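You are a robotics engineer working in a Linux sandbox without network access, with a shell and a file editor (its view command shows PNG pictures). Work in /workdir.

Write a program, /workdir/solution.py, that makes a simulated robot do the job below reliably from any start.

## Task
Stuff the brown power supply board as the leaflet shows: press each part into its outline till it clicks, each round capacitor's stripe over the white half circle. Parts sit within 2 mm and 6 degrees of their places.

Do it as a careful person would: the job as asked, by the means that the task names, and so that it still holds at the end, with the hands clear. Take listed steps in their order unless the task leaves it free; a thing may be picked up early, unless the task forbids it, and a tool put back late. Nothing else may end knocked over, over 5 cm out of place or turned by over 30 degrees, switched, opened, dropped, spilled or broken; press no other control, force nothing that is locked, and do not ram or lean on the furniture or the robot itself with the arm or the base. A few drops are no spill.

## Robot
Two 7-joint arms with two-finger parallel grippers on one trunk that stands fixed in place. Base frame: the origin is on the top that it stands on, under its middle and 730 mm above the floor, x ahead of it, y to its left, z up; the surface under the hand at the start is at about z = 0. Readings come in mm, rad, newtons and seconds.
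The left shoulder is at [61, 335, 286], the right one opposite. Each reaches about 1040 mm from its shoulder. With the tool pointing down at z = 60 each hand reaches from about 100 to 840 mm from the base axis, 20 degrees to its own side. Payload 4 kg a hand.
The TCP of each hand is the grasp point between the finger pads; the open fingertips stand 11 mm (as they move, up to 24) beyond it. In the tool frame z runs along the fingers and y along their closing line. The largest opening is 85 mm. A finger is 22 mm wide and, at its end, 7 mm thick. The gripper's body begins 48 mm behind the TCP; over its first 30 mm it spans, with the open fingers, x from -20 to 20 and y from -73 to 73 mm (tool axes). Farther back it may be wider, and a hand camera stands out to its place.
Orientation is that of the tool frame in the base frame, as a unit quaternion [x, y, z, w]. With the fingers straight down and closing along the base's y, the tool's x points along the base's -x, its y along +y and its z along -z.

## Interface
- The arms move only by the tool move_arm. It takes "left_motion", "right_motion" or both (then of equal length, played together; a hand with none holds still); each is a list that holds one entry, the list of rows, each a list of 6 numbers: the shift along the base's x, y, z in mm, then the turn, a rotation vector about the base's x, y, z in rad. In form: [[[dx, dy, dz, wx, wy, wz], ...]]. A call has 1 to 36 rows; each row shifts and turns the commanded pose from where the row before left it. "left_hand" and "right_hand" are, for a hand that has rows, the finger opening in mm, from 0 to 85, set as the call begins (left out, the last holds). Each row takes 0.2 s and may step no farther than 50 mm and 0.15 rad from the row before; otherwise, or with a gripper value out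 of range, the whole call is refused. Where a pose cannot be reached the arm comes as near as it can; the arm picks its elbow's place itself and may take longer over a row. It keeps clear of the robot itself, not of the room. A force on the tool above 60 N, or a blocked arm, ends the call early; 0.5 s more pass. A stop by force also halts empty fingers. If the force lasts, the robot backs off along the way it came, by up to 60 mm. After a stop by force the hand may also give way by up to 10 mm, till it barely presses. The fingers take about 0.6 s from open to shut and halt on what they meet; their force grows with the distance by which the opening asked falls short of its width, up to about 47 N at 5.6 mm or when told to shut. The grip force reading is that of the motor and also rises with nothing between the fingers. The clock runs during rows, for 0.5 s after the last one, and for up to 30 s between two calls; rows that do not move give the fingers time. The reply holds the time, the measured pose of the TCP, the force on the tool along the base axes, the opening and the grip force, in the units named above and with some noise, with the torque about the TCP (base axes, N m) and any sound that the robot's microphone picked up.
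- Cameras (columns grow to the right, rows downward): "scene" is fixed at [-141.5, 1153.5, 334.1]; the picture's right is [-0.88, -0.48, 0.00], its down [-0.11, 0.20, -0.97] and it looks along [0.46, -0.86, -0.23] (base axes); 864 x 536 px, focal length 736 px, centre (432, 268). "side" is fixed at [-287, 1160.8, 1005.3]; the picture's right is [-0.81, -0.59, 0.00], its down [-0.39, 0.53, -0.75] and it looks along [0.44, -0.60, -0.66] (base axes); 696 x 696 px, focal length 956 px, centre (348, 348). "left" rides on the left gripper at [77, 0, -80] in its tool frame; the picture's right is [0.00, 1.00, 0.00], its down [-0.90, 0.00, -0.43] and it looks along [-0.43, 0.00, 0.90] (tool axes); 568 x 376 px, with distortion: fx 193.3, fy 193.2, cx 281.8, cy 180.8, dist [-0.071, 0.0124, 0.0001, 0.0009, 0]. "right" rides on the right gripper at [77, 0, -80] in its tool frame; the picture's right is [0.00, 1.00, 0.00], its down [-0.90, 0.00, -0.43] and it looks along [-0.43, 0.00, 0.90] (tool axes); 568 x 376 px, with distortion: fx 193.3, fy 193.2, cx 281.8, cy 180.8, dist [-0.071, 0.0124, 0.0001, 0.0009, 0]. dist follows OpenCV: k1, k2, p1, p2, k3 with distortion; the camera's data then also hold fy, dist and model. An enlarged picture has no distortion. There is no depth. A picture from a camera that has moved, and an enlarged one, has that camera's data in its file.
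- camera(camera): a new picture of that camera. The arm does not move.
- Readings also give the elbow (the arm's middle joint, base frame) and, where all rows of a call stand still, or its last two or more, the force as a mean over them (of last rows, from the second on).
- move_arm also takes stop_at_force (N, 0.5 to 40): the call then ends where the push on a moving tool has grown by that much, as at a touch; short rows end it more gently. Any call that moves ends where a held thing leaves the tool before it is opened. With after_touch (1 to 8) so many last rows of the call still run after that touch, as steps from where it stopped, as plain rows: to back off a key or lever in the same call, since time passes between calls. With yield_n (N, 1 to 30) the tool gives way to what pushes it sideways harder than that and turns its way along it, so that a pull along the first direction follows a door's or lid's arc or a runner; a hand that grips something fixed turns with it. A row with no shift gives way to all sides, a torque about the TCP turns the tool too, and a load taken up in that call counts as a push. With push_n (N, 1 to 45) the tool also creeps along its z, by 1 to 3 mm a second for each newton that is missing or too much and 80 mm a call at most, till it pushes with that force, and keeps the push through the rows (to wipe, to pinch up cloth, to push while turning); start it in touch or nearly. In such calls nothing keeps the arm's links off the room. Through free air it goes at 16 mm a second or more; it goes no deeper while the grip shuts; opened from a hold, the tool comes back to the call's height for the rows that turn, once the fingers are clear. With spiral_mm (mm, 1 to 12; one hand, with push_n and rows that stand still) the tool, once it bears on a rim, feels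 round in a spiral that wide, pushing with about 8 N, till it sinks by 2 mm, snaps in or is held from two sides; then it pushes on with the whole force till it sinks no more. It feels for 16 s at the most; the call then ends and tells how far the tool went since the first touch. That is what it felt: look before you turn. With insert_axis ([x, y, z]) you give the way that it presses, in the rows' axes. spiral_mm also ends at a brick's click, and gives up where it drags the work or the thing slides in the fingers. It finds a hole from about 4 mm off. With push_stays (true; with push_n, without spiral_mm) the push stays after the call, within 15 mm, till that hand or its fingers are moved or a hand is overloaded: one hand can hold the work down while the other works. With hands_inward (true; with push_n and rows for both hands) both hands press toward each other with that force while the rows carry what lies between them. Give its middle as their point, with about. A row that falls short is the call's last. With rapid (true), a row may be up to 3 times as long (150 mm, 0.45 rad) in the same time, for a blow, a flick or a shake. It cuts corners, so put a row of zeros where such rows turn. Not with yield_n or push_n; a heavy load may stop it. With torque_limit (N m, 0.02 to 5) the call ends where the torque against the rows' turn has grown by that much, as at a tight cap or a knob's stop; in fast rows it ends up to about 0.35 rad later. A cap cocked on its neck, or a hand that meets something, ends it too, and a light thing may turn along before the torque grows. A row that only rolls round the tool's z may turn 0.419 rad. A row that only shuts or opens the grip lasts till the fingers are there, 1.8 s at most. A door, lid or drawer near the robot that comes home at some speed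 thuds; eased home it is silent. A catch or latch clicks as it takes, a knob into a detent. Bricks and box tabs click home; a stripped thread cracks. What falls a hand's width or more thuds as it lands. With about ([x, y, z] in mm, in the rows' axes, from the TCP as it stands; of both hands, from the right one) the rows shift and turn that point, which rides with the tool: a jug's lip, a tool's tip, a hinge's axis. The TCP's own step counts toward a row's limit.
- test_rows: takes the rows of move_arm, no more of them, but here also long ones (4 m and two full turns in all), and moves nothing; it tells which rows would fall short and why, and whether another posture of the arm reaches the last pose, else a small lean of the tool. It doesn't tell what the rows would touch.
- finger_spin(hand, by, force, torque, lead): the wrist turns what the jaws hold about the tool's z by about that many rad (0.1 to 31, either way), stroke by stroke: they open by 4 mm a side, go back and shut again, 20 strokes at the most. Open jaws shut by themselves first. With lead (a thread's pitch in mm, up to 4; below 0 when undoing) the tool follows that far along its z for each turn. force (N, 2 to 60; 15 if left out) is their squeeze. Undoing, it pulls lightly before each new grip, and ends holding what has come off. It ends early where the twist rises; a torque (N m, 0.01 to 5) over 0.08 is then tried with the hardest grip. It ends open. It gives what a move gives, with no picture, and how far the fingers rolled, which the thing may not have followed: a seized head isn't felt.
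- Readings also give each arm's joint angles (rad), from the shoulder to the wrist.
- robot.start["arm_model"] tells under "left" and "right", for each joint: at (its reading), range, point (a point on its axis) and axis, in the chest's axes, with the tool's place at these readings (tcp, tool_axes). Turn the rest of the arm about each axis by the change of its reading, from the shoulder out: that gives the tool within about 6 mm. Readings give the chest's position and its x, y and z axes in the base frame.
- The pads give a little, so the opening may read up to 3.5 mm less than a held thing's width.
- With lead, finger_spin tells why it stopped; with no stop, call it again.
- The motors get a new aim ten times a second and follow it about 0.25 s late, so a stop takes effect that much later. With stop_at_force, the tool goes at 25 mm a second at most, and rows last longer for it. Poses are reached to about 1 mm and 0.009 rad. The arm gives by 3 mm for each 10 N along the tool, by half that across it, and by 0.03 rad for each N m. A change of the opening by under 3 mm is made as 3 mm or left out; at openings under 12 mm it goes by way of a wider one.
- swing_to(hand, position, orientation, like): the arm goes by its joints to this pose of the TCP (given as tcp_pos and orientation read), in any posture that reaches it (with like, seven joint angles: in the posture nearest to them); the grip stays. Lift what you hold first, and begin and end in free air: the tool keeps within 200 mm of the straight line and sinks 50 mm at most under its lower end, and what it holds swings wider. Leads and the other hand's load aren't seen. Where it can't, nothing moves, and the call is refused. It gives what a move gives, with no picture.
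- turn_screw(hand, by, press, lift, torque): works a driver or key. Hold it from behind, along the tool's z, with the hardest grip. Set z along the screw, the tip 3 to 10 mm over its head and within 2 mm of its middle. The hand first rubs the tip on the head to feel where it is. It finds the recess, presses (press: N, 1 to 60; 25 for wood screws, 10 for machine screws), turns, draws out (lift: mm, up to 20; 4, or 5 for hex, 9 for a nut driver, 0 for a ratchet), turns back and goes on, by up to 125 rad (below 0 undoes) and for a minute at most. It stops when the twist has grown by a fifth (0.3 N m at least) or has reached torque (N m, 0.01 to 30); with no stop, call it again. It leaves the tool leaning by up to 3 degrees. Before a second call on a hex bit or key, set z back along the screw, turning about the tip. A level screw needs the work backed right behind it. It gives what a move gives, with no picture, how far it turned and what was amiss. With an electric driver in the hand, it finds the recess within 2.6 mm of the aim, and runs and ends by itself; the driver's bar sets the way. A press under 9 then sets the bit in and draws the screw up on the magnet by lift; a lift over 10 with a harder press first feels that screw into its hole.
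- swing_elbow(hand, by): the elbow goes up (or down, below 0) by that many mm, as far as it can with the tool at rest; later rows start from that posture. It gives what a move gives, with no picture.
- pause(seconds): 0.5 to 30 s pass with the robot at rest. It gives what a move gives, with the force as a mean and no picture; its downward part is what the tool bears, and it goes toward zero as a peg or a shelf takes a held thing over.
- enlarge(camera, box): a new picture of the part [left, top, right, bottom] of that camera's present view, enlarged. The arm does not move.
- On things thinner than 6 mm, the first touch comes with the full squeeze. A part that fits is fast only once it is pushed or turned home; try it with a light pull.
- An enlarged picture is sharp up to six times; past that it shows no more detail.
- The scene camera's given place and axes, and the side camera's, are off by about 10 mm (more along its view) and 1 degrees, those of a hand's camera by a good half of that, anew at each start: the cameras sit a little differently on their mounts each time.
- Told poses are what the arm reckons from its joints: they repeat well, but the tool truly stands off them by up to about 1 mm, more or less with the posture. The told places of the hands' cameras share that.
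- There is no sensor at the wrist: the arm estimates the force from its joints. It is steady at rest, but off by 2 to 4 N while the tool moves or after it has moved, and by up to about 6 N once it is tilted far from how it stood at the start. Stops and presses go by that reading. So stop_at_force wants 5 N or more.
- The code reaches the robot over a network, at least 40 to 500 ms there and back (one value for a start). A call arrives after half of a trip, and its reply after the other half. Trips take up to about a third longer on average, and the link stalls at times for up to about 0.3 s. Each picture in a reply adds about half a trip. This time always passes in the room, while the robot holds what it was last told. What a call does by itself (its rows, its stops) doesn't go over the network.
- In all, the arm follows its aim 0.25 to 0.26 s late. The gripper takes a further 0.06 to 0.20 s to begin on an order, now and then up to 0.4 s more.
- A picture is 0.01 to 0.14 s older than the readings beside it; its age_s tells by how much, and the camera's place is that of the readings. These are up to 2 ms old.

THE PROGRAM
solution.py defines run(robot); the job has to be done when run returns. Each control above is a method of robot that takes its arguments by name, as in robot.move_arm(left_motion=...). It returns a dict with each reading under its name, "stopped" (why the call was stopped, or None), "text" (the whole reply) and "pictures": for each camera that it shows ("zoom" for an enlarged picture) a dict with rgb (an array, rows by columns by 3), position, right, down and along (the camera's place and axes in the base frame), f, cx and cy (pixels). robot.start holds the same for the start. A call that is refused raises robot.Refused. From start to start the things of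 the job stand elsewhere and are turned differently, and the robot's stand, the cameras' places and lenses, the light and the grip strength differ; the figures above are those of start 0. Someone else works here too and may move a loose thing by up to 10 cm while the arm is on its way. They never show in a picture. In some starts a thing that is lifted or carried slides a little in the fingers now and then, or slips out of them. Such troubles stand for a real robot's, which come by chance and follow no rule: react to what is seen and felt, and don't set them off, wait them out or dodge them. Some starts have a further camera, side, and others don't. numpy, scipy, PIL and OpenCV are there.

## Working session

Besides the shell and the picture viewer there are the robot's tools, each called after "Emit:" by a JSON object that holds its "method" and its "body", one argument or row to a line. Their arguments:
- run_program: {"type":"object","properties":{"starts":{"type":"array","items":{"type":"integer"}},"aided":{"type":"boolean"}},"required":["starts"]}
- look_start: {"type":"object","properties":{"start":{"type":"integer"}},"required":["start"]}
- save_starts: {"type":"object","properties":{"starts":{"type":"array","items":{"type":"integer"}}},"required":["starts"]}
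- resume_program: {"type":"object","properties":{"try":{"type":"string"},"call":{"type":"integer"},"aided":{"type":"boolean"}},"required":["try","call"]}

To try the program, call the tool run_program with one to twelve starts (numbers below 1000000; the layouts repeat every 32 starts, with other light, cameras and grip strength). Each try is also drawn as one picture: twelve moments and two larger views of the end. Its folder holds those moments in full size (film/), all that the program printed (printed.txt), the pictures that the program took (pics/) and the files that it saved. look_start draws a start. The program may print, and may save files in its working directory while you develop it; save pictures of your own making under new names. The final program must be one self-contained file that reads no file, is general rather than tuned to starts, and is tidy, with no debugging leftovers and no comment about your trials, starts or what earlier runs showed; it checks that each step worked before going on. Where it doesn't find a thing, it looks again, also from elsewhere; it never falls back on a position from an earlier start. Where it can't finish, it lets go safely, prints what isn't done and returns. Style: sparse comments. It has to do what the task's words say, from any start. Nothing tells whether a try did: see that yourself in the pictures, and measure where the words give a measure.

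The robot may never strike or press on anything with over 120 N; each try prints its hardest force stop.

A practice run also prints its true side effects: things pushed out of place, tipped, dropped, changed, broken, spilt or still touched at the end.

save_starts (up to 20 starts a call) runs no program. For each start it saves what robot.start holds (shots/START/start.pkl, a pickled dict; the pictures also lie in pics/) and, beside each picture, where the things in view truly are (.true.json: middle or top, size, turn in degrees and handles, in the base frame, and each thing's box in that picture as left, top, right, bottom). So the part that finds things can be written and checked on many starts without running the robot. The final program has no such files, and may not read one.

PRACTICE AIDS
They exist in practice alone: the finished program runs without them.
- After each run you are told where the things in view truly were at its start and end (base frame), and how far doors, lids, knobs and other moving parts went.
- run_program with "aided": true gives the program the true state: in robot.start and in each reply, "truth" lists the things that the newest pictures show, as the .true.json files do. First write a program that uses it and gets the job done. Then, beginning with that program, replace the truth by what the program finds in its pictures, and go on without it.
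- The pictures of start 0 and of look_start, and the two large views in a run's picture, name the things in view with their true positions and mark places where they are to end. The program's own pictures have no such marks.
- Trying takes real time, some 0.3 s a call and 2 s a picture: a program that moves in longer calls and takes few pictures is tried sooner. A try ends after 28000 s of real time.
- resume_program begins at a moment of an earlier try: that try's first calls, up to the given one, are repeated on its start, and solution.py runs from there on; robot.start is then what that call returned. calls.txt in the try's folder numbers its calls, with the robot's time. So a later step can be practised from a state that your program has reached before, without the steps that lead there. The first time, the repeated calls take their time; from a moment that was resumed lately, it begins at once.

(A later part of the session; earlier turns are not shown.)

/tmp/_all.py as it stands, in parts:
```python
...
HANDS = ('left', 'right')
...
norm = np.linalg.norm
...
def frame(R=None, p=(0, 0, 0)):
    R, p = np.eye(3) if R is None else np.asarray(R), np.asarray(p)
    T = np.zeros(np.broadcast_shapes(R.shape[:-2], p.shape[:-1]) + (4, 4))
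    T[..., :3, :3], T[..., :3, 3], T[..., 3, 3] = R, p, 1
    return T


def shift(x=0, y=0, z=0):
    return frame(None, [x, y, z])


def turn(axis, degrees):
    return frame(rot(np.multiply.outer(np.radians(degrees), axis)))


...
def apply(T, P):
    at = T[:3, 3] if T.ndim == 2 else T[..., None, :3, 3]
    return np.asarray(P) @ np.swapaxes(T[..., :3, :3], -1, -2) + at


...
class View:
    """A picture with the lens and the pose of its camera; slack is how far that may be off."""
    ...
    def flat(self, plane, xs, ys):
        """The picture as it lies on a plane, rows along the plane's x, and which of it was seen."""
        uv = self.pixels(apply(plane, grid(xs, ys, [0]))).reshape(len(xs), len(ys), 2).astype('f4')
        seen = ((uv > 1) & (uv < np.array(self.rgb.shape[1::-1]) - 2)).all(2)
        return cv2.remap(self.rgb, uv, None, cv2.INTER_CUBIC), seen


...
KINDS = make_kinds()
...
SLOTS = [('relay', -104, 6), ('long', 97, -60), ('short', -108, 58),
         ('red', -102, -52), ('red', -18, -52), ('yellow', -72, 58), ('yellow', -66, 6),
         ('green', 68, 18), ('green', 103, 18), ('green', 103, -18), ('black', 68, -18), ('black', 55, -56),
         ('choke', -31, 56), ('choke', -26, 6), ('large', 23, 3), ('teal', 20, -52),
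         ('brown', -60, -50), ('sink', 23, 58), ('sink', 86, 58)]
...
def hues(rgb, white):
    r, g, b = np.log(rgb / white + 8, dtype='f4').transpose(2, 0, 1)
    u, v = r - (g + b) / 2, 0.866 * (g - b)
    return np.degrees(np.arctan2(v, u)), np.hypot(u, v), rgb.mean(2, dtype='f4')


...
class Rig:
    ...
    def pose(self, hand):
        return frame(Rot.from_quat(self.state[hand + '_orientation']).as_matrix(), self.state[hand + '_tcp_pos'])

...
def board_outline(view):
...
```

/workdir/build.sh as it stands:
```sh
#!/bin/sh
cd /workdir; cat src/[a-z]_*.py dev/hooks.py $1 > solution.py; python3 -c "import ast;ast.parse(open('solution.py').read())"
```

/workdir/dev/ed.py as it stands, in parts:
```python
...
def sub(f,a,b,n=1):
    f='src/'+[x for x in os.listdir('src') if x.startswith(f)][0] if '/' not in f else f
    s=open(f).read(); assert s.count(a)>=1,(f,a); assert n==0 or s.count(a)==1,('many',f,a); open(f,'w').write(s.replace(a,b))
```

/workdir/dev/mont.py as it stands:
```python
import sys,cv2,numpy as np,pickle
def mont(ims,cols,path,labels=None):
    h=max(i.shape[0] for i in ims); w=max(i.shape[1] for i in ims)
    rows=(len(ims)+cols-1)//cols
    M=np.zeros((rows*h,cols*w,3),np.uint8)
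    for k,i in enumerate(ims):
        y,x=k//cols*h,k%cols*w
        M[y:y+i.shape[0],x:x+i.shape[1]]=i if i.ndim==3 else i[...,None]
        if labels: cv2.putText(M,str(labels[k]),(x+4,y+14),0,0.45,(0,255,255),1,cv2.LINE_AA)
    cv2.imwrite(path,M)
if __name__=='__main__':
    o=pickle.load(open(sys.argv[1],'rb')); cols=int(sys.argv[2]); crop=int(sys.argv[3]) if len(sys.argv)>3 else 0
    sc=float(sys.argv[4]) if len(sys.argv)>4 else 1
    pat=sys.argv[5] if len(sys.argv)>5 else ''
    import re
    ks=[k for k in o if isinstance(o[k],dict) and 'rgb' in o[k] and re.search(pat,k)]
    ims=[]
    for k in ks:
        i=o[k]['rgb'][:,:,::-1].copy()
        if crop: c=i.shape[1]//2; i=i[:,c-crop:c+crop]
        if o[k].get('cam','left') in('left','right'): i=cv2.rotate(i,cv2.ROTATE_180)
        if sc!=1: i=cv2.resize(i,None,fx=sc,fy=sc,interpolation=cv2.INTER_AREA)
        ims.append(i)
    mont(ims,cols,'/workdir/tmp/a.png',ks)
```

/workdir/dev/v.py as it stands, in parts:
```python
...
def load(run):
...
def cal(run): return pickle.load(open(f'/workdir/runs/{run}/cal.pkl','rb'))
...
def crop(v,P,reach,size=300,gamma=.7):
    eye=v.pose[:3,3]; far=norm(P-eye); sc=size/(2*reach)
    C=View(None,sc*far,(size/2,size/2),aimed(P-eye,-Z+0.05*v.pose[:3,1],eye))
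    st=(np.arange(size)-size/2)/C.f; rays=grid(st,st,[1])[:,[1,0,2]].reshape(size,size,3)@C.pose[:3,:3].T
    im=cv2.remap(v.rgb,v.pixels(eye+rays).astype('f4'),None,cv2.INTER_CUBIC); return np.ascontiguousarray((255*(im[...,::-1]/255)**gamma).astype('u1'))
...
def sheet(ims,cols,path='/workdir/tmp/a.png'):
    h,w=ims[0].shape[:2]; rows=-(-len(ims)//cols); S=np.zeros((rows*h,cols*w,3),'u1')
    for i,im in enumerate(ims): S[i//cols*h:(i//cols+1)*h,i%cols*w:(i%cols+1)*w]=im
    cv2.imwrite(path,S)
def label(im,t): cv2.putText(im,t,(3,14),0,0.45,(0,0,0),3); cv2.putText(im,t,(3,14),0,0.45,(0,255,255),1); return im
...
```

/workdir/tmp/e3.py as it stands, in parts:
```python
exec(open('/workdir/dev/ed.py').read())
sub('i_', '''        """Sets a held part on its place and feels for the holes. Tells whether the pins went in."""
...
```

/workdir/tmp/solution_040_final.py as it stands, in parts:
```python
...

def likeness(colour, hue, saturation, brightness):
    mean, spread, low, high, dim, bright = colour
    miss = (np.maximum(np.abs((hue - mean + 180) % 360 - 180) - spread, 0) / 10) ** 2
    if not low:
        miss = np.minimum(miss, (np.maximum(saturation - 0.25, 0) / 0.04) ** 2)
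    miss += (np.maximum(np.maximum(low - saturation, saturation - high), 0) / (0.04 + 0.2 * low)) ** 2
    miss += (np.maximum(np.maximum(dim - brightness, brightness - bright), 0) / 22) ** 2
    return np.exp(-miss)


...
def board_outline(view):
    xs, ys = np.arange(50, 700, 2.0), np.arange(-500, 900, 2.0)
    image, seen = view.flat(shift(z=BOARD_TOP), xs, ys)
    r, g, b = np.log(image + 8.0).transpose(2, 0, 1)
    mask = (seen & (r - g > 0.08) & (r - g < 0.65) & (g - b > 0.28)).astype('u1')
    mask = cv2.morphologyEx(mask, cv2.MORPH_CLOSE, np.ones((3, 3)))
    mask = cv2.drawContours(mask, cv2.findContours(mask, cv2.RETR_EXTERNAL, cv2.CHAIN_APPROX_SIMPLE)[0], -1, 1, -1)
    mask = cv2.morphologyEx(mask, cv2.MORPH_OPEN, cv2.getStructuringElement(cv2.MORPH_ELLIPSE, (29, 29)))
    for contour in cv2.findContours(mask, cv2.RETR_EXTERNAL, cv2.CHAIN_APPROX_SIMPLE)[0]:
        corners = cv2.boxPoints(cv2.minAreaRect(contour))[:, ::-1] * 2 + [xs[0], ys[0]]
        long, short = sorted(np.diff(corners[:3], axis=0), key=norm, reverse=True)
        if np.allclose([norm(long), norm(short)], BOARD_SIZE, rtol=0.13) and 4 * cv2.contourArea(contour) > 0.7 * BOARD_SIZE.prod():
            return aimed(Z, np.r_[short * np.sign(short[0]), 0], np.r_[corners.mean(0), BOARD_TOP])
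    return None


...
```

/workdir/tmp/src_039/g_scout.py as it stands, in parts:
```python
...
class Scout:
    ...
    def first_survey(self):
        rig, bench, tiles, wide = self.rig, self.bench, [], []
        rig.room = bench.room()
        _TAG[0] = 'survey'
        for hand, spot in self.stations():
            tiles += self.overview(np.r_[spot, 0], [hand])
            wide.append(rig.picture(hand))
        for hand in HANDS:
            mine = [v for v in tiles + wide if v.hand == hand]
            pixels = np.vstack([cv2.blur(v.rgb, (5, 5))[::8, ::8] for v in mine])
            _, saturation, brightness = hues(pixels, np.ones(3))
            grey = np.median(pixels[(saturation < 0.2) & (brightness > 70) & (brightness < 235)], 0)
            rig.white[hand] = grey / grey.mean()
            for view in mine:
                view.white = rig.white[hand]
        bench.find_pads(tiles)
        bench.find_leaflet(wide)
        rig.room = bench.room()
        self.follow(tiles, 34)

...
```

View /workdir/tmp/a.png

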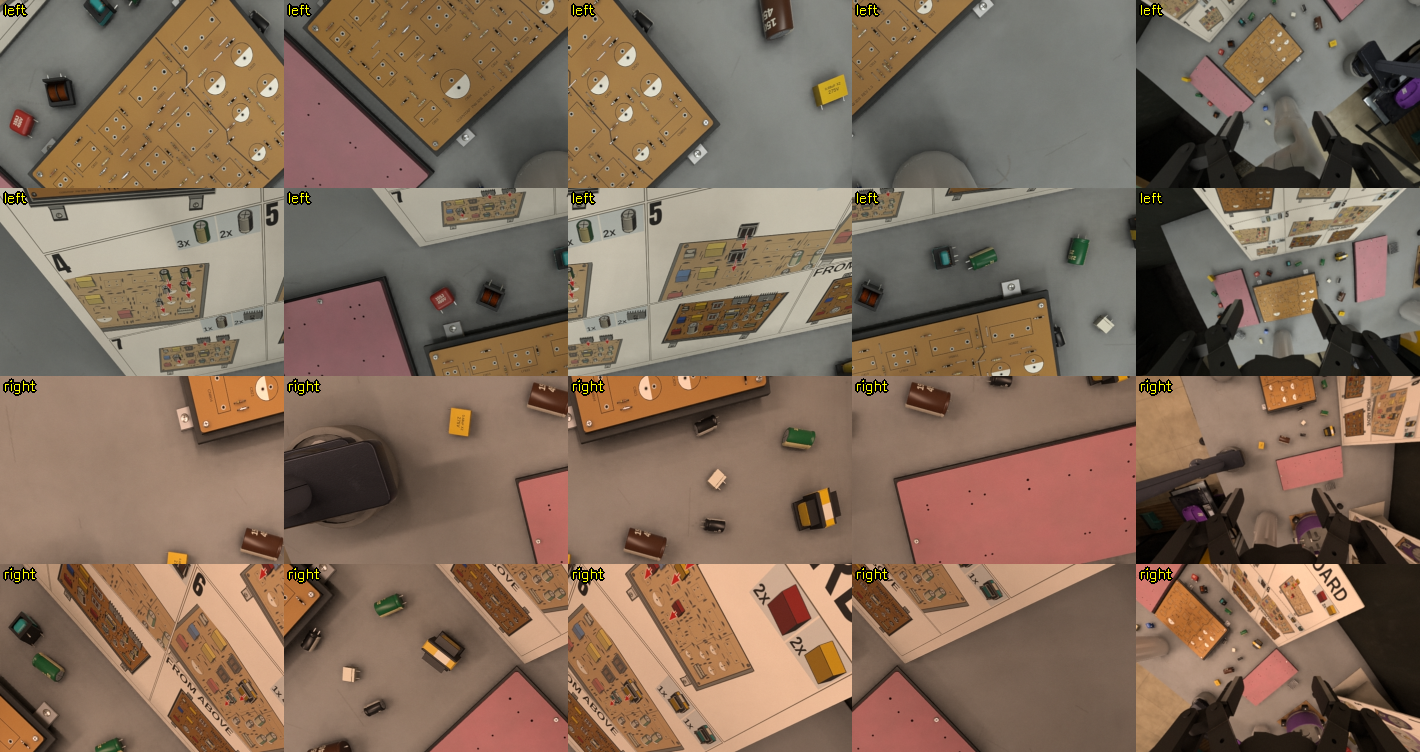

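```bash
cd /workdir && ls shots | sort -n | tr '\n' ' '; echo; grep -n "white" src/*.py | cut -c1-170; df -h /workdir | tail -1; nproc
```

```text
0 1 2 3 4 5 6 7 8 9 10 11 12 13 14 15 52 
src/c_parts.py:10:    'brown': (22, 9, 0.25, 0.8, 10, 100), 'cream': (51, 12, 0.14, 0.33, 55, 255), 'white': (0, 999, 0, 0.13, 85, 255),
src/c_parts.py:16:          'dark': (15, 28, 0, 0.55, 0, 80), 'white': (0, 999, 0, 0.25, 75, 255), 'mirror': (15, 35, 0, 1.1, 25, 255),
src/c_parts.py:149:            ('white', box(label, band, (top, top + 0.15)))]
src/c_parts.py:207:        'short': Kind('short white header', 0.6, [(4, 0), (-4, 0)], header('chalk', 7)),
src/c_parts.py:211:        'black': Kind('black round capacitor', 0.58, [(0, 2.5), (0, -2.5)], can('dark', 'white', 6.25, 20)),
src/c_parts.py:219:        'brown': Kind('big brown round capacitor', 0.46, [(0, 5), (0, -5)], can('brown', 'white', 12.5, 40)),
src/c_zfit.py:5:def hues(rgb, white):
src/c_zfit.py:6:    r, g, b = np.log(rgb / white + 8, dtype='f4').transpose(2, 0, 1)
src/c_zfit.py:51:        self.hues = hues(cv2.GaussianBlur(self.rgb, (0, 0), 0.8), view.white)
src/d_rig.py:44:        self.white = {h: np.ones(3) for h in HANDS}
src/d_rig.py:249:        view.hand, view.tool, view.white = hand, tool, self.white[hand]
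src/f_bench.py:100:            votes = votes + seen * (likeness(COLOURS['pink'], *hues(image, view.white)) - 0.4)
src/f_bench.py:140:        # Table, board, pads, their dark rims, the fixture's feet, the white half circles, and what hides the bench.
src/f_bench.py:154:        hue, saturation, brightness = hues(image, view.white)
src/g_scout.py:61:            rig.white[hand] = grey / grey.mean()
src/g_scout.py:63:                view.white = rig.white[hand]
/dev/vda        252G   35G   47G  43% /
2
```

Emit:
{"method": "save_starts", "body": {
  "starts": [100,101,102,103,104,105,106,107,108,109,110,111,112,113,114,115,116,117,118,119]
}}

```text
shots/100: start.pkl, pics/000_scene.true.json, pics/000_right.true.json, pics/000_left.true.json, pics/000_side.true.json
shots/101: start.pkl, pics/000_scene.true.json, pics/000_right.true.json, pics/000_left.true.json, pics/000_side.true.json
shots/102: start.pkl, pics/000_scene.true.json, pics/000_right.true.json, pics/000_left.true.json, pics/000_side.true.json
shots/103: start.pkl, pics/000_scene.true.json, pics/000_right.true.json, pics/000_left.true.json, pics/000_side.true.json
shots/104: start.pkl, pics/000_scene.true.json, pics/000_right.true.json, pics/000_left.true.json, pics/000_side.true.json
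shots/105: start.pkl, pics/000_scene.true.json, pics/000_right.true.json, pics/000_left.true.json, pics/000_side.true.json
shots/106: start.pkl, pics/000_scene.true.json, pics/000_right.true.json, pics/000_left.true.json, pics/000_side.true.json
shots/107: start.pkl, pics/000_scene.true.json, pics/000_right.true.json, pics/000_left.true.json, pics/000_side.true.json
shots/108: start.pkl, pics/000_scene.true.json, pics/000_right.true.json, pics/000_left.true.json, pics/000_side.true.json
shots/109: start.pkl, pics/000_scene.true.json, pics/000_right.true.json, pics/000_left.true.json, pics/000_side.true.json
shots/110: start.pkl, pics/000_scene.true.json, pics/000_right.true.json, pics/000_left.true.json, pics/000_side.true.json
shots/111: start.pkl, pics/000_scene.true.json, pics/000_right.true.json, pics/000_left.true.json, pics/000_side.true.json
shots/112: start.pkl, pics/000_scene.true.json, pics/000_right.true.json, pics/000_left.true.json, pics/000_side.true.json
shots/113: start.pkl, pics/000_scene.true.json, pics/000_right.true.json, pics/000_left.true.json, pics/000_side.true.json
shots/114: start.pkl, pics/000_scene.true.json, pics/000_right.true.json, pics/000_left.true.json, pics/000_side.true.json
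shots/115: start.pkl, pics/000_scene.true.json, pics/000_right.true.json, pics/000_left.true.json, pics/000_side.true.json
shots/116: start.pkl, pics/000_scene.true.json, pics/000_right.true.json, pics/000_left.true.json, pics/000_side.true.json
shots/117: start.pkl, pics/000_scene.true.json, pics/000_right.true.json, pics/000_left.true.json, pics/000_side.true.json
shots/118: start.pkl, pics/000_scene.true.json, pics/000_right.true.json, pics/000_left.true.json, pics/000_side.true.json
shots/119: start.pkl, pics/000_scene.true.json, pics/000_right.true.json, pics/000_left.true.json, pics/000_side.true.json
```

Emit:
{"method": "save_starts", "body": {
  "starts": [120,121,122,123,124,125,126,127,128,129,130,131,132,133,134,135,136,137,138,139]
}}

```text
shots/120: start.pkl, pics/000_scene.true.json, pics/000_right.true.json, pics/000_left.true.json, pics/000_side.true.json
shots/121: start.pkl, pics/000_scene.true.json, pics/000_right.true.json, pics/000_left.true.json, pics/000_side.true.json
shots/122: start.pkl, pics/000_scene.true.json, pics/000_right.true.json, pics/000_left.true.json, pics/000_side.true.json
shots/123: start.pkl, pics/000_scene.true.json, pics/000_right.true.json, pics/000_left.true.json, pics/000_side.true.json
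shots/124: start.pkl, pics/000_scene.true.json, pics/000_right.true.json, pics/000_left.true.json, pics/000_side.true.json
shots/125: start.pkl, pics/000_scene.true.json, pics/000_right.true.json, pics/000_left.true.json, pics/000_side.true.json
shots/126: start.pkl, pics/000_scene.true.json, pics/000_right.true.json, pics/000_left.true.json, pics/000_side.true.json
shots/127: start.pkl, pics/000_scene.true.json, pics/000_right.true.json, pics/000_left.true.json, pics/000_side.true.json
shots/128: start.pkl, pics/000_scene.true.json, pics/000_right.true.json, pics/000_left.true.json, pics/000_side.true.json
shots/129: start.pkl, pics/000_scene.true.json, pics/000_right.true.json, pics/000_left.true.json, pics/000_side.true.json
shots/130: start.pkl, pics/000_scene.true.json, pics/000_right.true.json, pics/000_left.true.json, pics/000_side.true.json
shots/131: start.pkl, pics/000_scene.true.json, pics/000_right.true.json, pics/000_left.true.json, pics/000_side.true.json
shots/132: start.pkl, pics/000_scene.true.json, pics/000_right.true.json, pics/000_left.true.json, pics/000_side.true.json
shots/133: start.pkl, pics/000_scene.true.json, pics/000_right.true.json, pics/000_left.true.json, pics/000_side.true.json
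shots/134: start.pkl, pics/000_scene.true.json, pics/000_right.true.json, pics/000_left.true.json, pics/000_side.true.json
shots/135: start.pkl, pics/000_scene.true.json, pics/000_right.true.json, pics/000_left.true.json, pics/000_side.true.json
shots/136: start.pkl, pics/000_scene.true.json, pics/000_right.true.json, pics/000_left.true.json, pics/000_side.true.json
shots/137: start.pkl, pics/000_scene.true.json, pics/000_right.true.json, pics/000_left.true.json, pics/000_side.true.json
shots/138: start.pkl, pics/000_scene.true.json, pics/000_right.true.json, pics/000_left.true.json, pics/000_side.true.json
shots/139: start.pkl, pics/000_scene.true.json, pics/000_right.true.json, pics/000_left.true.json, pics/000_side.true.json
```

Emit:
{"method": "save_starts", "body": {
  "starts": [140,141,142,143,144,145,146,147,148,149,150,151,152,153,154,155,156,157,158,25]
}}

```text
shots/140: start.pkl, pics/000_scene.true.json, pics/000_right.true.json, pics/000_left.true.json, pics/000_side.true.json
shots/141: start.pkl, pics/000_scene.true.json, pics/000_right.true.json, pics/000_left.true.json, pics/000_side.true.json
shots/142: start.pkl, pics/000_scene.true.json, pics/000_right.true.json, pics/000_left.true.json, pics/000_side.true.json
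shots/143: start.pkl, pics/000_scene.true.json, pics/000_right.true.json, pics/000_left.true.json, pics/000_side.true.json
shots/144: start.pkl, pics/000_scene.true.json, pics/000_right.true.json, pics/000_left.true.json, pics/000_side.true.json
shots/145: start.pkl, pics/000_scene.true.json, pics/000_right.true.json, pics/000_left.true.json, pics/000_side.true.json
shots/146: start.pkl, pics/000_scene.true.json, pics/000_right.true.json, pics/000_left.true.json, pics/000_side.true.json
shots/147: start.pkl, pics/000_scene.true.json, pics/000_right.true.json, pics/000_left.true.json, pics/000_side.true.json
shots/148: start.pkl, pics/000_scene.true.json, pics/000_right.true.json, pics/000_left.true.json, pics/000_side.true.json
shots/149: start.pkl, pics/000_scene.true.json, pics/000_right.true.json, pics/000_left.true.json, pics/000_side.true.json
shots/150: start.pkl, pics/000_scene.true.json, pics/000_right.true.json, pics/000_left.true.json, pics/000_side.true.json
shots/151: start.pkl, pics/000_scene.true.json, pics/000_right.true.json, pics/000_left.true.json, pics/000_side.true.json
shots/152: start.pkl, pics/000_scene.true.json, pics/000_right.true.json, pics/000_left.true.json, pics/000_side.true.json
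shots/153: start.pkl, pics/000_scene.true.json, pics/000_right.true.json, pics/000_left.true.json, pics/000_side.true.json
shots/154: start.pkl, pics/000_scene.true.json, pics/000_right.true.json, pics/000_left.true.json, pics/000_side.true.json
shots/155: start.pkl, pics/000_scene.true.json, pics/000_right.true.json, pics/000_left.true.json, pics/000_side.true.json
shots/156: start.pkl, pics/000_scene.true.json, pics/000_right.true.json, pics/000_left.true.json, pics/000_side.true.json
shots/157: start.pkl, pics/000_scene.true.json, pics/000_right.true.json, pics/000_left.true.json, pics/000_side.true.json
shots/158: start.pkl, pics/000_scene.true.json, pics/000_right.true.json, pics/000_left.true.json, pics/000_side.true.json
shots/25: start.pkl, pics/000_scene.true.json, pics/000_right.true.json, pics/000_left.true.json, pics/000_side.true.json
```

```bash
cd /workdir && export OMP_NUM_THREADS=1 OPENBLAS_NUM_THREADS=1 && cat > tmp/wb.py <<'E'
exec(open('/workdir/dev/v.py').read())
def cast_of(images):
    pixels = np.vstack([cv2.blur(rgb, (5, 5))[::10, ::10].reshape(-1, 3) for rgb in images]) + 1.0
    pixels = pixels[(pixels.mean(1) > 50) & (pixels.max(1) < 250)]
    tints = pixels / pixels.mean(1, keepdims=True)
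    tries = tints[np.ptp(tints, axis=1) < 0.55]
    near = norm(tries[::len(tries) // 200 + 1, None] - tints, axis=2) < 0.04
    return np.median(tints[near[near.sum(1).argmax()]], 0)
E
python3 - <<'E'
exec(open('/workdir/tmp/wb.py').read())
rows=[]
for s in sorted(map(int,os.listdir('shots'))):
    st=pickle.load(open(f'shots/{s}/start.pkl','rb'))
    for h in HANDS:
        im=st['pictures'][h]['rgb']; w=cast_of([im]); hu,sa,_=hues((w*110)[None,None],np.ones(3))
        g=im.mean(2).astype('f4'); noise=np.median(np.abs(g-cv2.medianBlur(g,3))[g>60]) ; noise=np.percentile(np.abs(g-cv2.blur(g,(3,3)))[g>60],50)
        lap=np.percentile(np.abs(cv2.Laplacian(np.log(g+20),-1)),99)
        rows.append((s,h,w,float(hu[0,0]),float(sa[0,0]),g.mean(),noise,lap,im))
print('sat pct',np.percentile([r[4] for r in rows],[10,50,75,90,95,99,100]))
for name,k,rev in [('sat',4,1),('dark',5,0),('bright',5,1),('noise',6,1),('blur',7,0)]:
    print(name,[(r[0],r[1][0],round(float(r[k]),2))+((round(r[3]),) if k==4 else ()) for r in sorted(rows,key=lambda r:r[k],reverse=rev)[:16 if k==4 else 5]])
cool=[r for r in rows if abs(r[3]-30)>100]
print('cool',[(r[0],r[1][0],round(r[4],2),round(r[3])) for r in sorted(cool,key=lambda r:-r[4])[:8]])
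pick=sorted(rows,key=lambda r:-r[4])[:10]+sorted(cool,key=lambda r:-r[4])[:5]
ims=[]
for i in range(0,15,5):
    ims+=[label(cv2.resize(r[8][...,::-1],(270,160)).copy(),f'{r[0]} {r[1]}') for r in pick[i:i+5]]
    ims+=[cv2.resize(np.clip(r[8]/r[2],0,255).astype('u1')[...,::-1],(270,160)).copy() for r in pick[i:i+5]]
sheet(ims,5)
E
```

```text
sat pct [0.02 0.05 0.07 0.09 0.1  0.14 0.3 ]
sat [(25, 'r', 0.3, 27), (120, 'l', 0.14, 33), (153, 'r', 0.14, -155), (134, 'l', 0.13, 29), (119, 'l', 0.12, -168), (129, 'l', 0.12, 48), (105, 'r', 0.11, 38), (12, 'l', 0.1, 34), (101, 'l', 0.1, -170), (145, 'l', 0.1, 44), (11, 'l', 0.1, 50), (5, 'r', 0.1, -151), (113, 'r', 0.09, 35), (115, 'r', 0.09, 43), (6, 'l', 0.09, 50), (114, 'r', 0.09, -157)]
dark [(145, 'l', 61.91), (158, 'l', 63.48), (138, 'l', 63.53), (10, 'l', 63.74), (143, 'l', 64.51)]
bright [(120, 'r', 126.76), (5, 'r', 124.41), (133, 'r', 121.49), (4, 'l', 120.3), (148, 'r', 119.65)]
noise [(2, 'r', 1.85), (5, 'r', 1.7), (127, 'l', 1.7), (132, 'r', 1.7), (145, 'l', 1.7)]
blur [(138, 'l', 0.26), (151, 'r', 0.3), (146, 'r', 0.3), (134, 'r', 0.3), (6, 'l', 0.3)]
cool [(153, 'r', 0.14, -155), (119, 'l', 0.12, -168), (101, 'l', 0.1, -170), (5, 'r', 0.1, -151), (114, 'r', 0.09, -157), (5, 'l', 0.08, -152), (140, 'r', 0.08, -171), (7, 'l', 0.08, -174)]
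```

View /workdir/tmp/a.png

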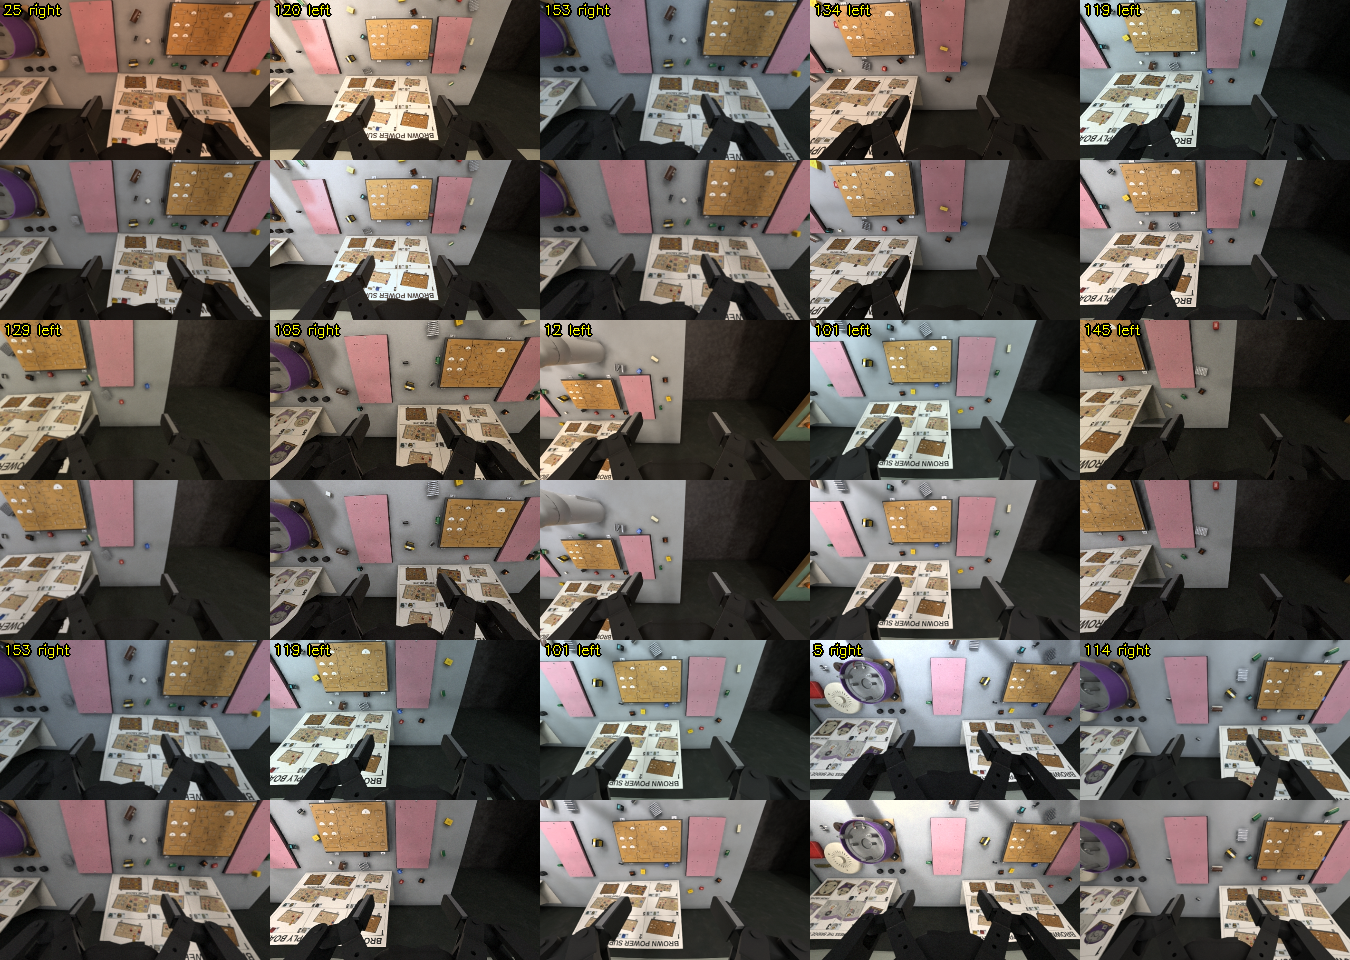

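```bash
cd /workdir && export OMP_NUM_THREADS=1 OPENBLAS_NUM_THREADS=1 && python3 - <<'E'
exec(open('/workdir/tmp/wb.py').read())
def first_views(run):
    out=[]
    with open(f'/workdir/runs/{run}/views.pkl','rb') as f:
        while len(out)<140:
            d=pickle.load(f); v=View.__new__(View); v.__dict__.update(d); out.append(v)
    return out
import json
for d in sorted(glob.glob('runs/039_*'))+['runs/041_start25']:
    run=d[5:]; vs=first_views(run); w=cal(run)['white']
    o=[]
    for h in HANDS:
        mine=[v for v in vs if v.hand==h and v.tag=='survey']
        o+=[((cast_of([v.rgb for v in mine])-w[h])*100).round(1)]
    v=vs[0]; o+=[((cast_of([v.rgb])-w[v.hand])*100).round(1)]
    B=cal(run)['board']; im,seen=v.flat(B,np.arange(-100,100,2.),np.arange(-60,60,2.))
    for ww in (np.ones(3),cast_of([v.rgb])):
        r,g,b=np.log(im/ww+8.).transpose(2,0,1); o+=[np.array([np.median(r-g),np.median(g-b)])]
    print(run,*o)
ims=[]
for cam in ('scene','left','right'):
    rows=[]
    for s in sorted(map(int,os.listdir('shots'))):
        st=pickle.load(open(f'shots/{s}/start.pkl','rb'))
        if cam not in st['pictures']: continue
        im=st['pictures'][cam]['rgb']; w=cast_of([im]); sa=hues((w*110)[None,None],np.ones(3))[1][0,0]
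        g=im.mean(2).astype('f4'); noise=np.percentile(np.abs(g-cv2.blur(g,(3,3)))[g>40],35); lap=np.percentile(np.abs(cv2.Laplacian(np.log(g+20),-1)),99.5)
        rows.append((s,sa,g.mean(),noise,lap,(im.max(2)>250).mean()))
    rows=np.array(rows)
    for k,n in enumerate(['sat','mean','noise','lap','clip'],1):
        o=np.argsort(rows[:,k]); print(cam,n,rows[o[:3],k],np.median(rows[:,k]).round(2),rows[o[-3:],k],rows[o[[0,1,-2,-1]],0])
E
```

```text
039_start52 [-0.3  0.3  0. ] [-0.6  0.2  0.5] [-0.5  0.4  0.1] [0.31 0.47] [0.27 0.46]
039_start72 [-0.6 -0.2  0.8] [-0.2 -0.2  0.3] [-0.7 -0.3  0.9] [0.26 0.5 ] [0.26 0.45]
039_start73 [ 0.  -0.3  0.2] [-0.8 -0.2  1. ] [-0.3 -0.5  0.6] [0.24 0.47] [0.26 0.44]
039_start74 [-0.3 -0.1  0.3] [-1.6 -0.7  2.3] [ 0.  -0.1 -0. ] [0.24 0.42] [0.25 0.4 ]
039_start75 [-0.3 -0.1  0.3] [-0.2 -0.4  0.6] [-0.2 -0.1  0.3] [0.21 0.41] [0.26 0.42]
039_start76 [-0.1 -0.3  0.4] [-0.6  0.3  0.2] [-0.2 -0.6  0.6] [0.22 0.47] [0.26 0.44]
039_start77 [-0.5 -0.2  0.6] [-0.8 -0.5  1.2] [-0.7 -0.3  0.9] [0.26 0.44] [0.25 0.42]
039_start78 [-0.9  0.   0.9] [-0.5 -0.1  0.6] [-1.4 -0.1  1.5] [0.19 0.45] [0.28 0.46]
039_start79 [ 0.1 -0.2 -0. ] [-0.8 -0.3  1. ] [-0.3 -0.4  0.6] [0.26 0.47] [0.25 0.42]
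039_start82 [-0.2  0.2 -0. ] [-1.1  0.1  0.8] [-0.6 -0.1  0.7] [0.24 0.44] [0.27 0.45]
039_start84 [-0.6 -0.2  0.8] [-0.9 -0.1  0.9] [-0.7 -0.4  1. ] [0.16 0.42] [0.27 0.45]
039_start85 [-0.3 -0.   0.3] [-0.4 -0.3  0.6] [-0.  -0.1 -0. ] [0.15 0.46] [0.25 0.42]
041_start25 [-0.3  0.2  0.1] [ 13.7  -1.3 -12.4] [-0.4  0.2  0.2] [0.25 0.47] [0.26 0.43]
scene sat [0.   0.01 0.01] 0.04 [0.16 0.18 0.18] [134. 132.  14.  11.]
scene mean [74.08 76.85 81.56] 96.59 [120.39 120.91 131.06] [ 12. 119. 121. 120.]
scene noise [0.33 0.37 0.37] 0.59 [1.04 1.07 1.07] [132. 100. 153. 110.]
scene lap [0.92 0.92 0.94] 1.57 [3.9  3.92 4.11] [132. 156. 135. 102.]
scene clip [0. 0. 0.] 0.0 [0.04 0.06 0.07] [ 12.  10. 121. 139.]
left sat [0.   0.01 0.01] 0.05 [0.12 0.13 0.14] [ 15. 107. 134. 120.]
left mean [61.91 63.48 63.53] 83.47 [111.18 112.45 120.3 ] [145. 158. 120.   4.]
left noise [0.33 0.33 0.33] 0.59 [1.07 1.11 1.15] [153. 103. 127. 145.]
left lap [0.31 0.37 0.38] 0.76 [1.56 1.6  1.72] [138. 125. 128. 131.]
left clip [0. 0. 0.] 0.0 [0.07 0.08 0.11] [  3.   2. 148.   4.]
right sat [0.01 0.01 0.01] 0.04 [0.11 0.14 0.3 ] [  0. 122. 153.  25.]
right mean [79.14 81.61 82.71] 99.72 [121.49 124.41 126.76] [119. 104.   5. 120.]
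right noise [0.33 0.33 0.37] 0.7 [1.11 1.15 1.22] [113. 137. 132.   2.]
right lap [0.36 0.38 0.38] 0.76 [1.58 1.59 1.76] [146. 151.  14.  13.]
right clip [0. 0. 0.] 0.0 [0.02 0.04 0.06] [  1.   6. 155.   5.]
```

```bash
cd /workdir && export OMP_NUM_THREADS=1 OPENBLAS_NUM_THREADS=1 && cat dev/ed.py && sed -n 48,70p src/g_scout.py && python3 - <<'E'
exec(open('/workdir/dev/ed.py').read())
sub('c_zfit','''def likeness(colour, hue, saturation, brightness):
''','''def cast_of(views):
    """A camera's colour cast. The most common tint is the table's, so what lies near that is grey."""
    pixels = np.vstack([cv2.blur(v.rgb, (5, 5))[::8, ::8].reshape(-1, 3) for v in views]) + 1.0
    brightness = pixels.mean(1)
    pixels = pixels[(brightness >= np.percentile(brightness, 70) / 2) & (brightness < 235)]
    tints = (pixels / pixels.mean(1, keepdims=True))[::len(pixels) // 1200 + 1]
    votes = (norm(tints[:, None] - tints, axis=2) < 0.04).sum(1) / (0.5 + np.ptp(tints, axis=1))
    grey = np.median(pixels[hues(pixels[None], tints[votes.argmax()])[1][0] < 0.2], 0)
    return grey / grey.mean()


def likeness(colour, hue, saturation, brightness):
''')
sub('g_','''            pixels = np.vstack([cv2.blur(v.rgb, (5, 5))[::8, ::8] for v in mine])
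            _, saturation, brightness = hues(pixels, np.ones(3))
            grey = np.median(pixels[(saturation < 0.2) & (brightness > 70) & (brightness < 235)], 0)
            rig.white[hand] = grey / grey.mean()
''','''            rig.white[hand] = cast_of(mine)
''')
sub('e_','''np.log(image + 8.0).transpose(2, 0, 1)''','''np.log(image / cast_of([view]) + 8).transpose(2, 0, 1)''')
E
python3 - <<'E'
exec(open('/workdir/dev/v.py').read())
def first_views(run):
    out=[]
    with open(f'/workdir/runs/{run}/views.pkl','rb') as f:
        while len(out)<140:
            d=pickle.load(f); v=View.__new__(View); v.__dict__.update(d); out.append(v)
    return out
def tinted(v,gain):
    w=View.__new__(View); w.__dict__.update(v.__dict__); w.rgb=np.clip(v.rgb*np.array(gain),0,255).astype('u1'); return w
gains=[(1,1,1),(1.2,.98,.82),(.82,1,1.2),(1.1,.85,1.1),(.9,1.15,.9),(.55,.55,.55),(1.4,1.4,1.4)]
for d in sorted(glob.glob('runs/039_*'))+sorted(glob.glob('runs/036_*'))+['runs/041_start25']:
    run=d[5:]; vs=first_views(run); w=cal(run)['white']; B=cal(run)['board']; o=[]
    for h in HANDS:
        mine=[v for v in vs if v.hand==h and v.tag=='survey']
        o+=[((cast_of(mine)-w[h])*100).round(1)]
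        e=[]
        for g in gains[1:]:
            c=cast_of([tinted(v,g) for v in mine])/g; e.append(np.abs(c/c.mean()-cast_of(mine)).max())
        o+=[round(max(e)*100,1)]
    outs=[board_outline(tinted(vs[0],g)) for g in gains]
    print(run,*o,[None if b is None else int(norm((b-B)[:2,3])) for b in outs])
E
grep -n "large\|4[01][0-9]\.[0-9]* *[0-9]\{1,2\}\." runs/041_start25/log.txt | grep -v "^[0-9]*:inspect" | head
```

```text
import os
os.chdir('/workdir')
def sub(f,a,b,n=1):
    f='src/'+[x for x in os.listdir('src') if x.startswith(f)][0] if '/' not in f else f
    s=open(f).read(); assert s.count(a)>=1,(f,a); assert n==0 or s.count(a)==1,('many',f,a); open(f,'w').write(s.replace(a,b))

    def first_survey(self):
        rig, bench, tiles, wide = self.rig, self.bench, [], []
        rig.room = bench.room()
        _TAG[0] = 'survey'
        for hand, spot in self.stations():
            tiles += self.overview(np.r_[spot, 0], [hand])
            wide.append(rig.picture(hand))
        for hand in HANDS:
            mine = [v for v in tiles + wide if v.hand == hand]
            pixels = np.vstack([cv2.blur(v.rgb, (5, 5))[::8, ::8] for v in mine])
            _, saturation, brightness = hues(pixels, np.ones(3))
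            grey = np.median(pixels[(saturation < 0.2) & (brightness > 70) & (brightness < 235)], 0)
            rig.white[hand] = grey / grey.mean()
            for view in mine:
                view.white = rig.white[hand]
        bench.find_pads(tiles)
        bench.find_leaflet(wide)
        rig.room = bench.room()
        self.follow(tiles, 34)

    def look(self, place, reach, wish):
        """A close picture of a place, along a free line of sight; wish rates each of the SIGHTS."""
039_start52 [-0.3  0.6 -0.3] 0.8 [ 0.3  0.2 -0.5] 0.6 [5, 5, 5, 5, 5, 5, 5]
039_start72 [-0. -0.  0.] 0.7 [ 0.5 -0.  -0.5] 0.4 [3, 3, 3, 3, 3, 3, 3]
039_start73 [0. 0. 0.] 0.7 [-0.  -0.   0.1] 0.6 [4, 3, 4, 4, 3, 3, 4]
039_start74 [0. 0. 0.] 0.8 [ 0.  0. -0.] 1.2 [2, 2, 2, 2, 2, 2, None]
039_start75 [-0.5  0.3  0.3] 0.7 [ 0.3 -0.6  0.3] 0.7 [7, 7, 7, 7, 7, 6, 7]
039_start76 [ 0.3 -0.6  0.3] 0.6 [ 0.3  0.3 -0.5] 0.8 [2, 2, 2, 2, 2, 2, 2]
039_start77 [-0.3 -0.3  0.5] 0.5 [ 0.3 -0.5  0.2] 0.5 [7, 7, 7, 7, 7, 7, 8]
039_start78 [-0.5  0.3  0.3] 0.5 [0. 0. 0.] 0.7 [7, 8, 7, 7, 8, 8, 8]
039_start79 [ 0.2  0.3 -0.5] 0.4 [ 0. -0.  0.] 0.4 [3, 3, 4, 3, 3, 4, 4]
039_start82 [ 0. -0. -0.] 0.6 [-0.6  0.3  0.3] 0.7 [2, 2, 2, 1, 2, 1, 2]
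039_start84 [0. 0. 0.] 0.4 [-0.  -0.   0.1] 0.6 [9, 9, 9, 9, 9, 9, 9]
039_start85 [-0.4  0.2  0.2] 0.6 [ 0.4 -0.3 -0.1] 0.5 [0, 1, 0, 0, 0, 0, 1]
036_start39 [-0.2 -0.2  0.4] 0.6 [ 0. -0. -0.] 0.3 [5, 4, 5, 5, 4, 6, 4]
036_start48 [ 0. -0.  0.] 0.4 [-0.  -0.   0.1] 0.9 [4, 4, 4, 4, 4, 4, 4]
036_start49 [ 0.4 -0.2 -0.2] 0.7 [-0. -0.  0.] 0.3 [7, 7, 7, 7, 7, 6, None]
036_start50 [ 0.   0.  -0.1] 0.7 [0. 0. 0.] 0.7 [7, 7, 7, 7, 7, 8, 7]
036_start52 [-0.   0.4 -0.4] 0.5 [ 0.3  0.2 -0.5] 0.6 [5, 4, 4, 4, 5, 4, 5]
036_start53 [-0.2 -0.3  0.5] 0.6 [ 0.1  0.2 -0.3] 0.5 [5, 4, 5, 5, 4, 5, 10]
036_start68 [ 0.   0.2 -0.2] 0.4 [ 0.3 -0.2 -0.1] 0.6 [12, None, 12, 12, 12, 12, None]
036_start70 [-0.1 -0.   0.1] 0.4 [ 0.2  0.3 -0.4] 0.9 [5, 5, 6, 5, 5, 5, 5]
041_start25 [-0.3  0.6 -0.3] 0.8 [ 13.8  -0.9 -13. ] 0.9 [3, 3, 3, 3, 3, 3, 3]
46:lacking ['short', 'green', 'black', 'black', 'choke', 'choke', 'large', 'teal', 'sink', 'sink'] # 471 t 879.7
```

```bash
cd /workdir && export OMP_NUM_THREADS=1 OPENBLAS_NUM_THREADS=1 && ./build.sh && cat > dev/endclean.py <<'E'
exec(open('/workdir/dev/v.py').read())
# usage: endclean.py RUN start:relayx:relayy ...   last close pictures of the brown capacitor and the sinks
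ims=[]
for a in sys.argv[2:]:
    s,x,y=map(int,a.split(':')); d=f'/workdir/runs/{sys.argv[1]}_start{s}/pics/'
    B=shift(x,y,30.3)@turn(Z,-90)@shift(104,-6)
    files=sorted(glob.glob(d+'*_zoom.json'),key=lambda f:-int(os.path.basename(f).split('_')[0]))
    for slot in SLOTS[-3:]:
        k=KINDS[slot[0]]; P=apply(B@shift(*slot[1:]),k.middle)
        for f in files:
            j=json.load(open(f)); v=View(None,j['f'],(j['cx'],j['cy']),frame(np.stack([j['right'],j['down'],j['along']],1),j['position']))
            if norm(P-v.pose[:3,3])<260 and norm(v.pixels(P)-[284,188])<45:
                v.rgb=cv2.imread(f[:-4]+'png')[...,::-1].copy(); ims.append(label(crop(v,P,k.reach+5,230,0.8),f'{s} {slot[0]}')); break
        else: ims.append(np.zeros((230,230,3),'u1'))
sheet(ims,6)
E
python3 dev/endclean.py 040 22:327:414 23:327:414 24:327:314 26:327:414 27:327:514 28:327:414 29:327:414 30:227:314 31:327:414
```

```text
(no output)
```

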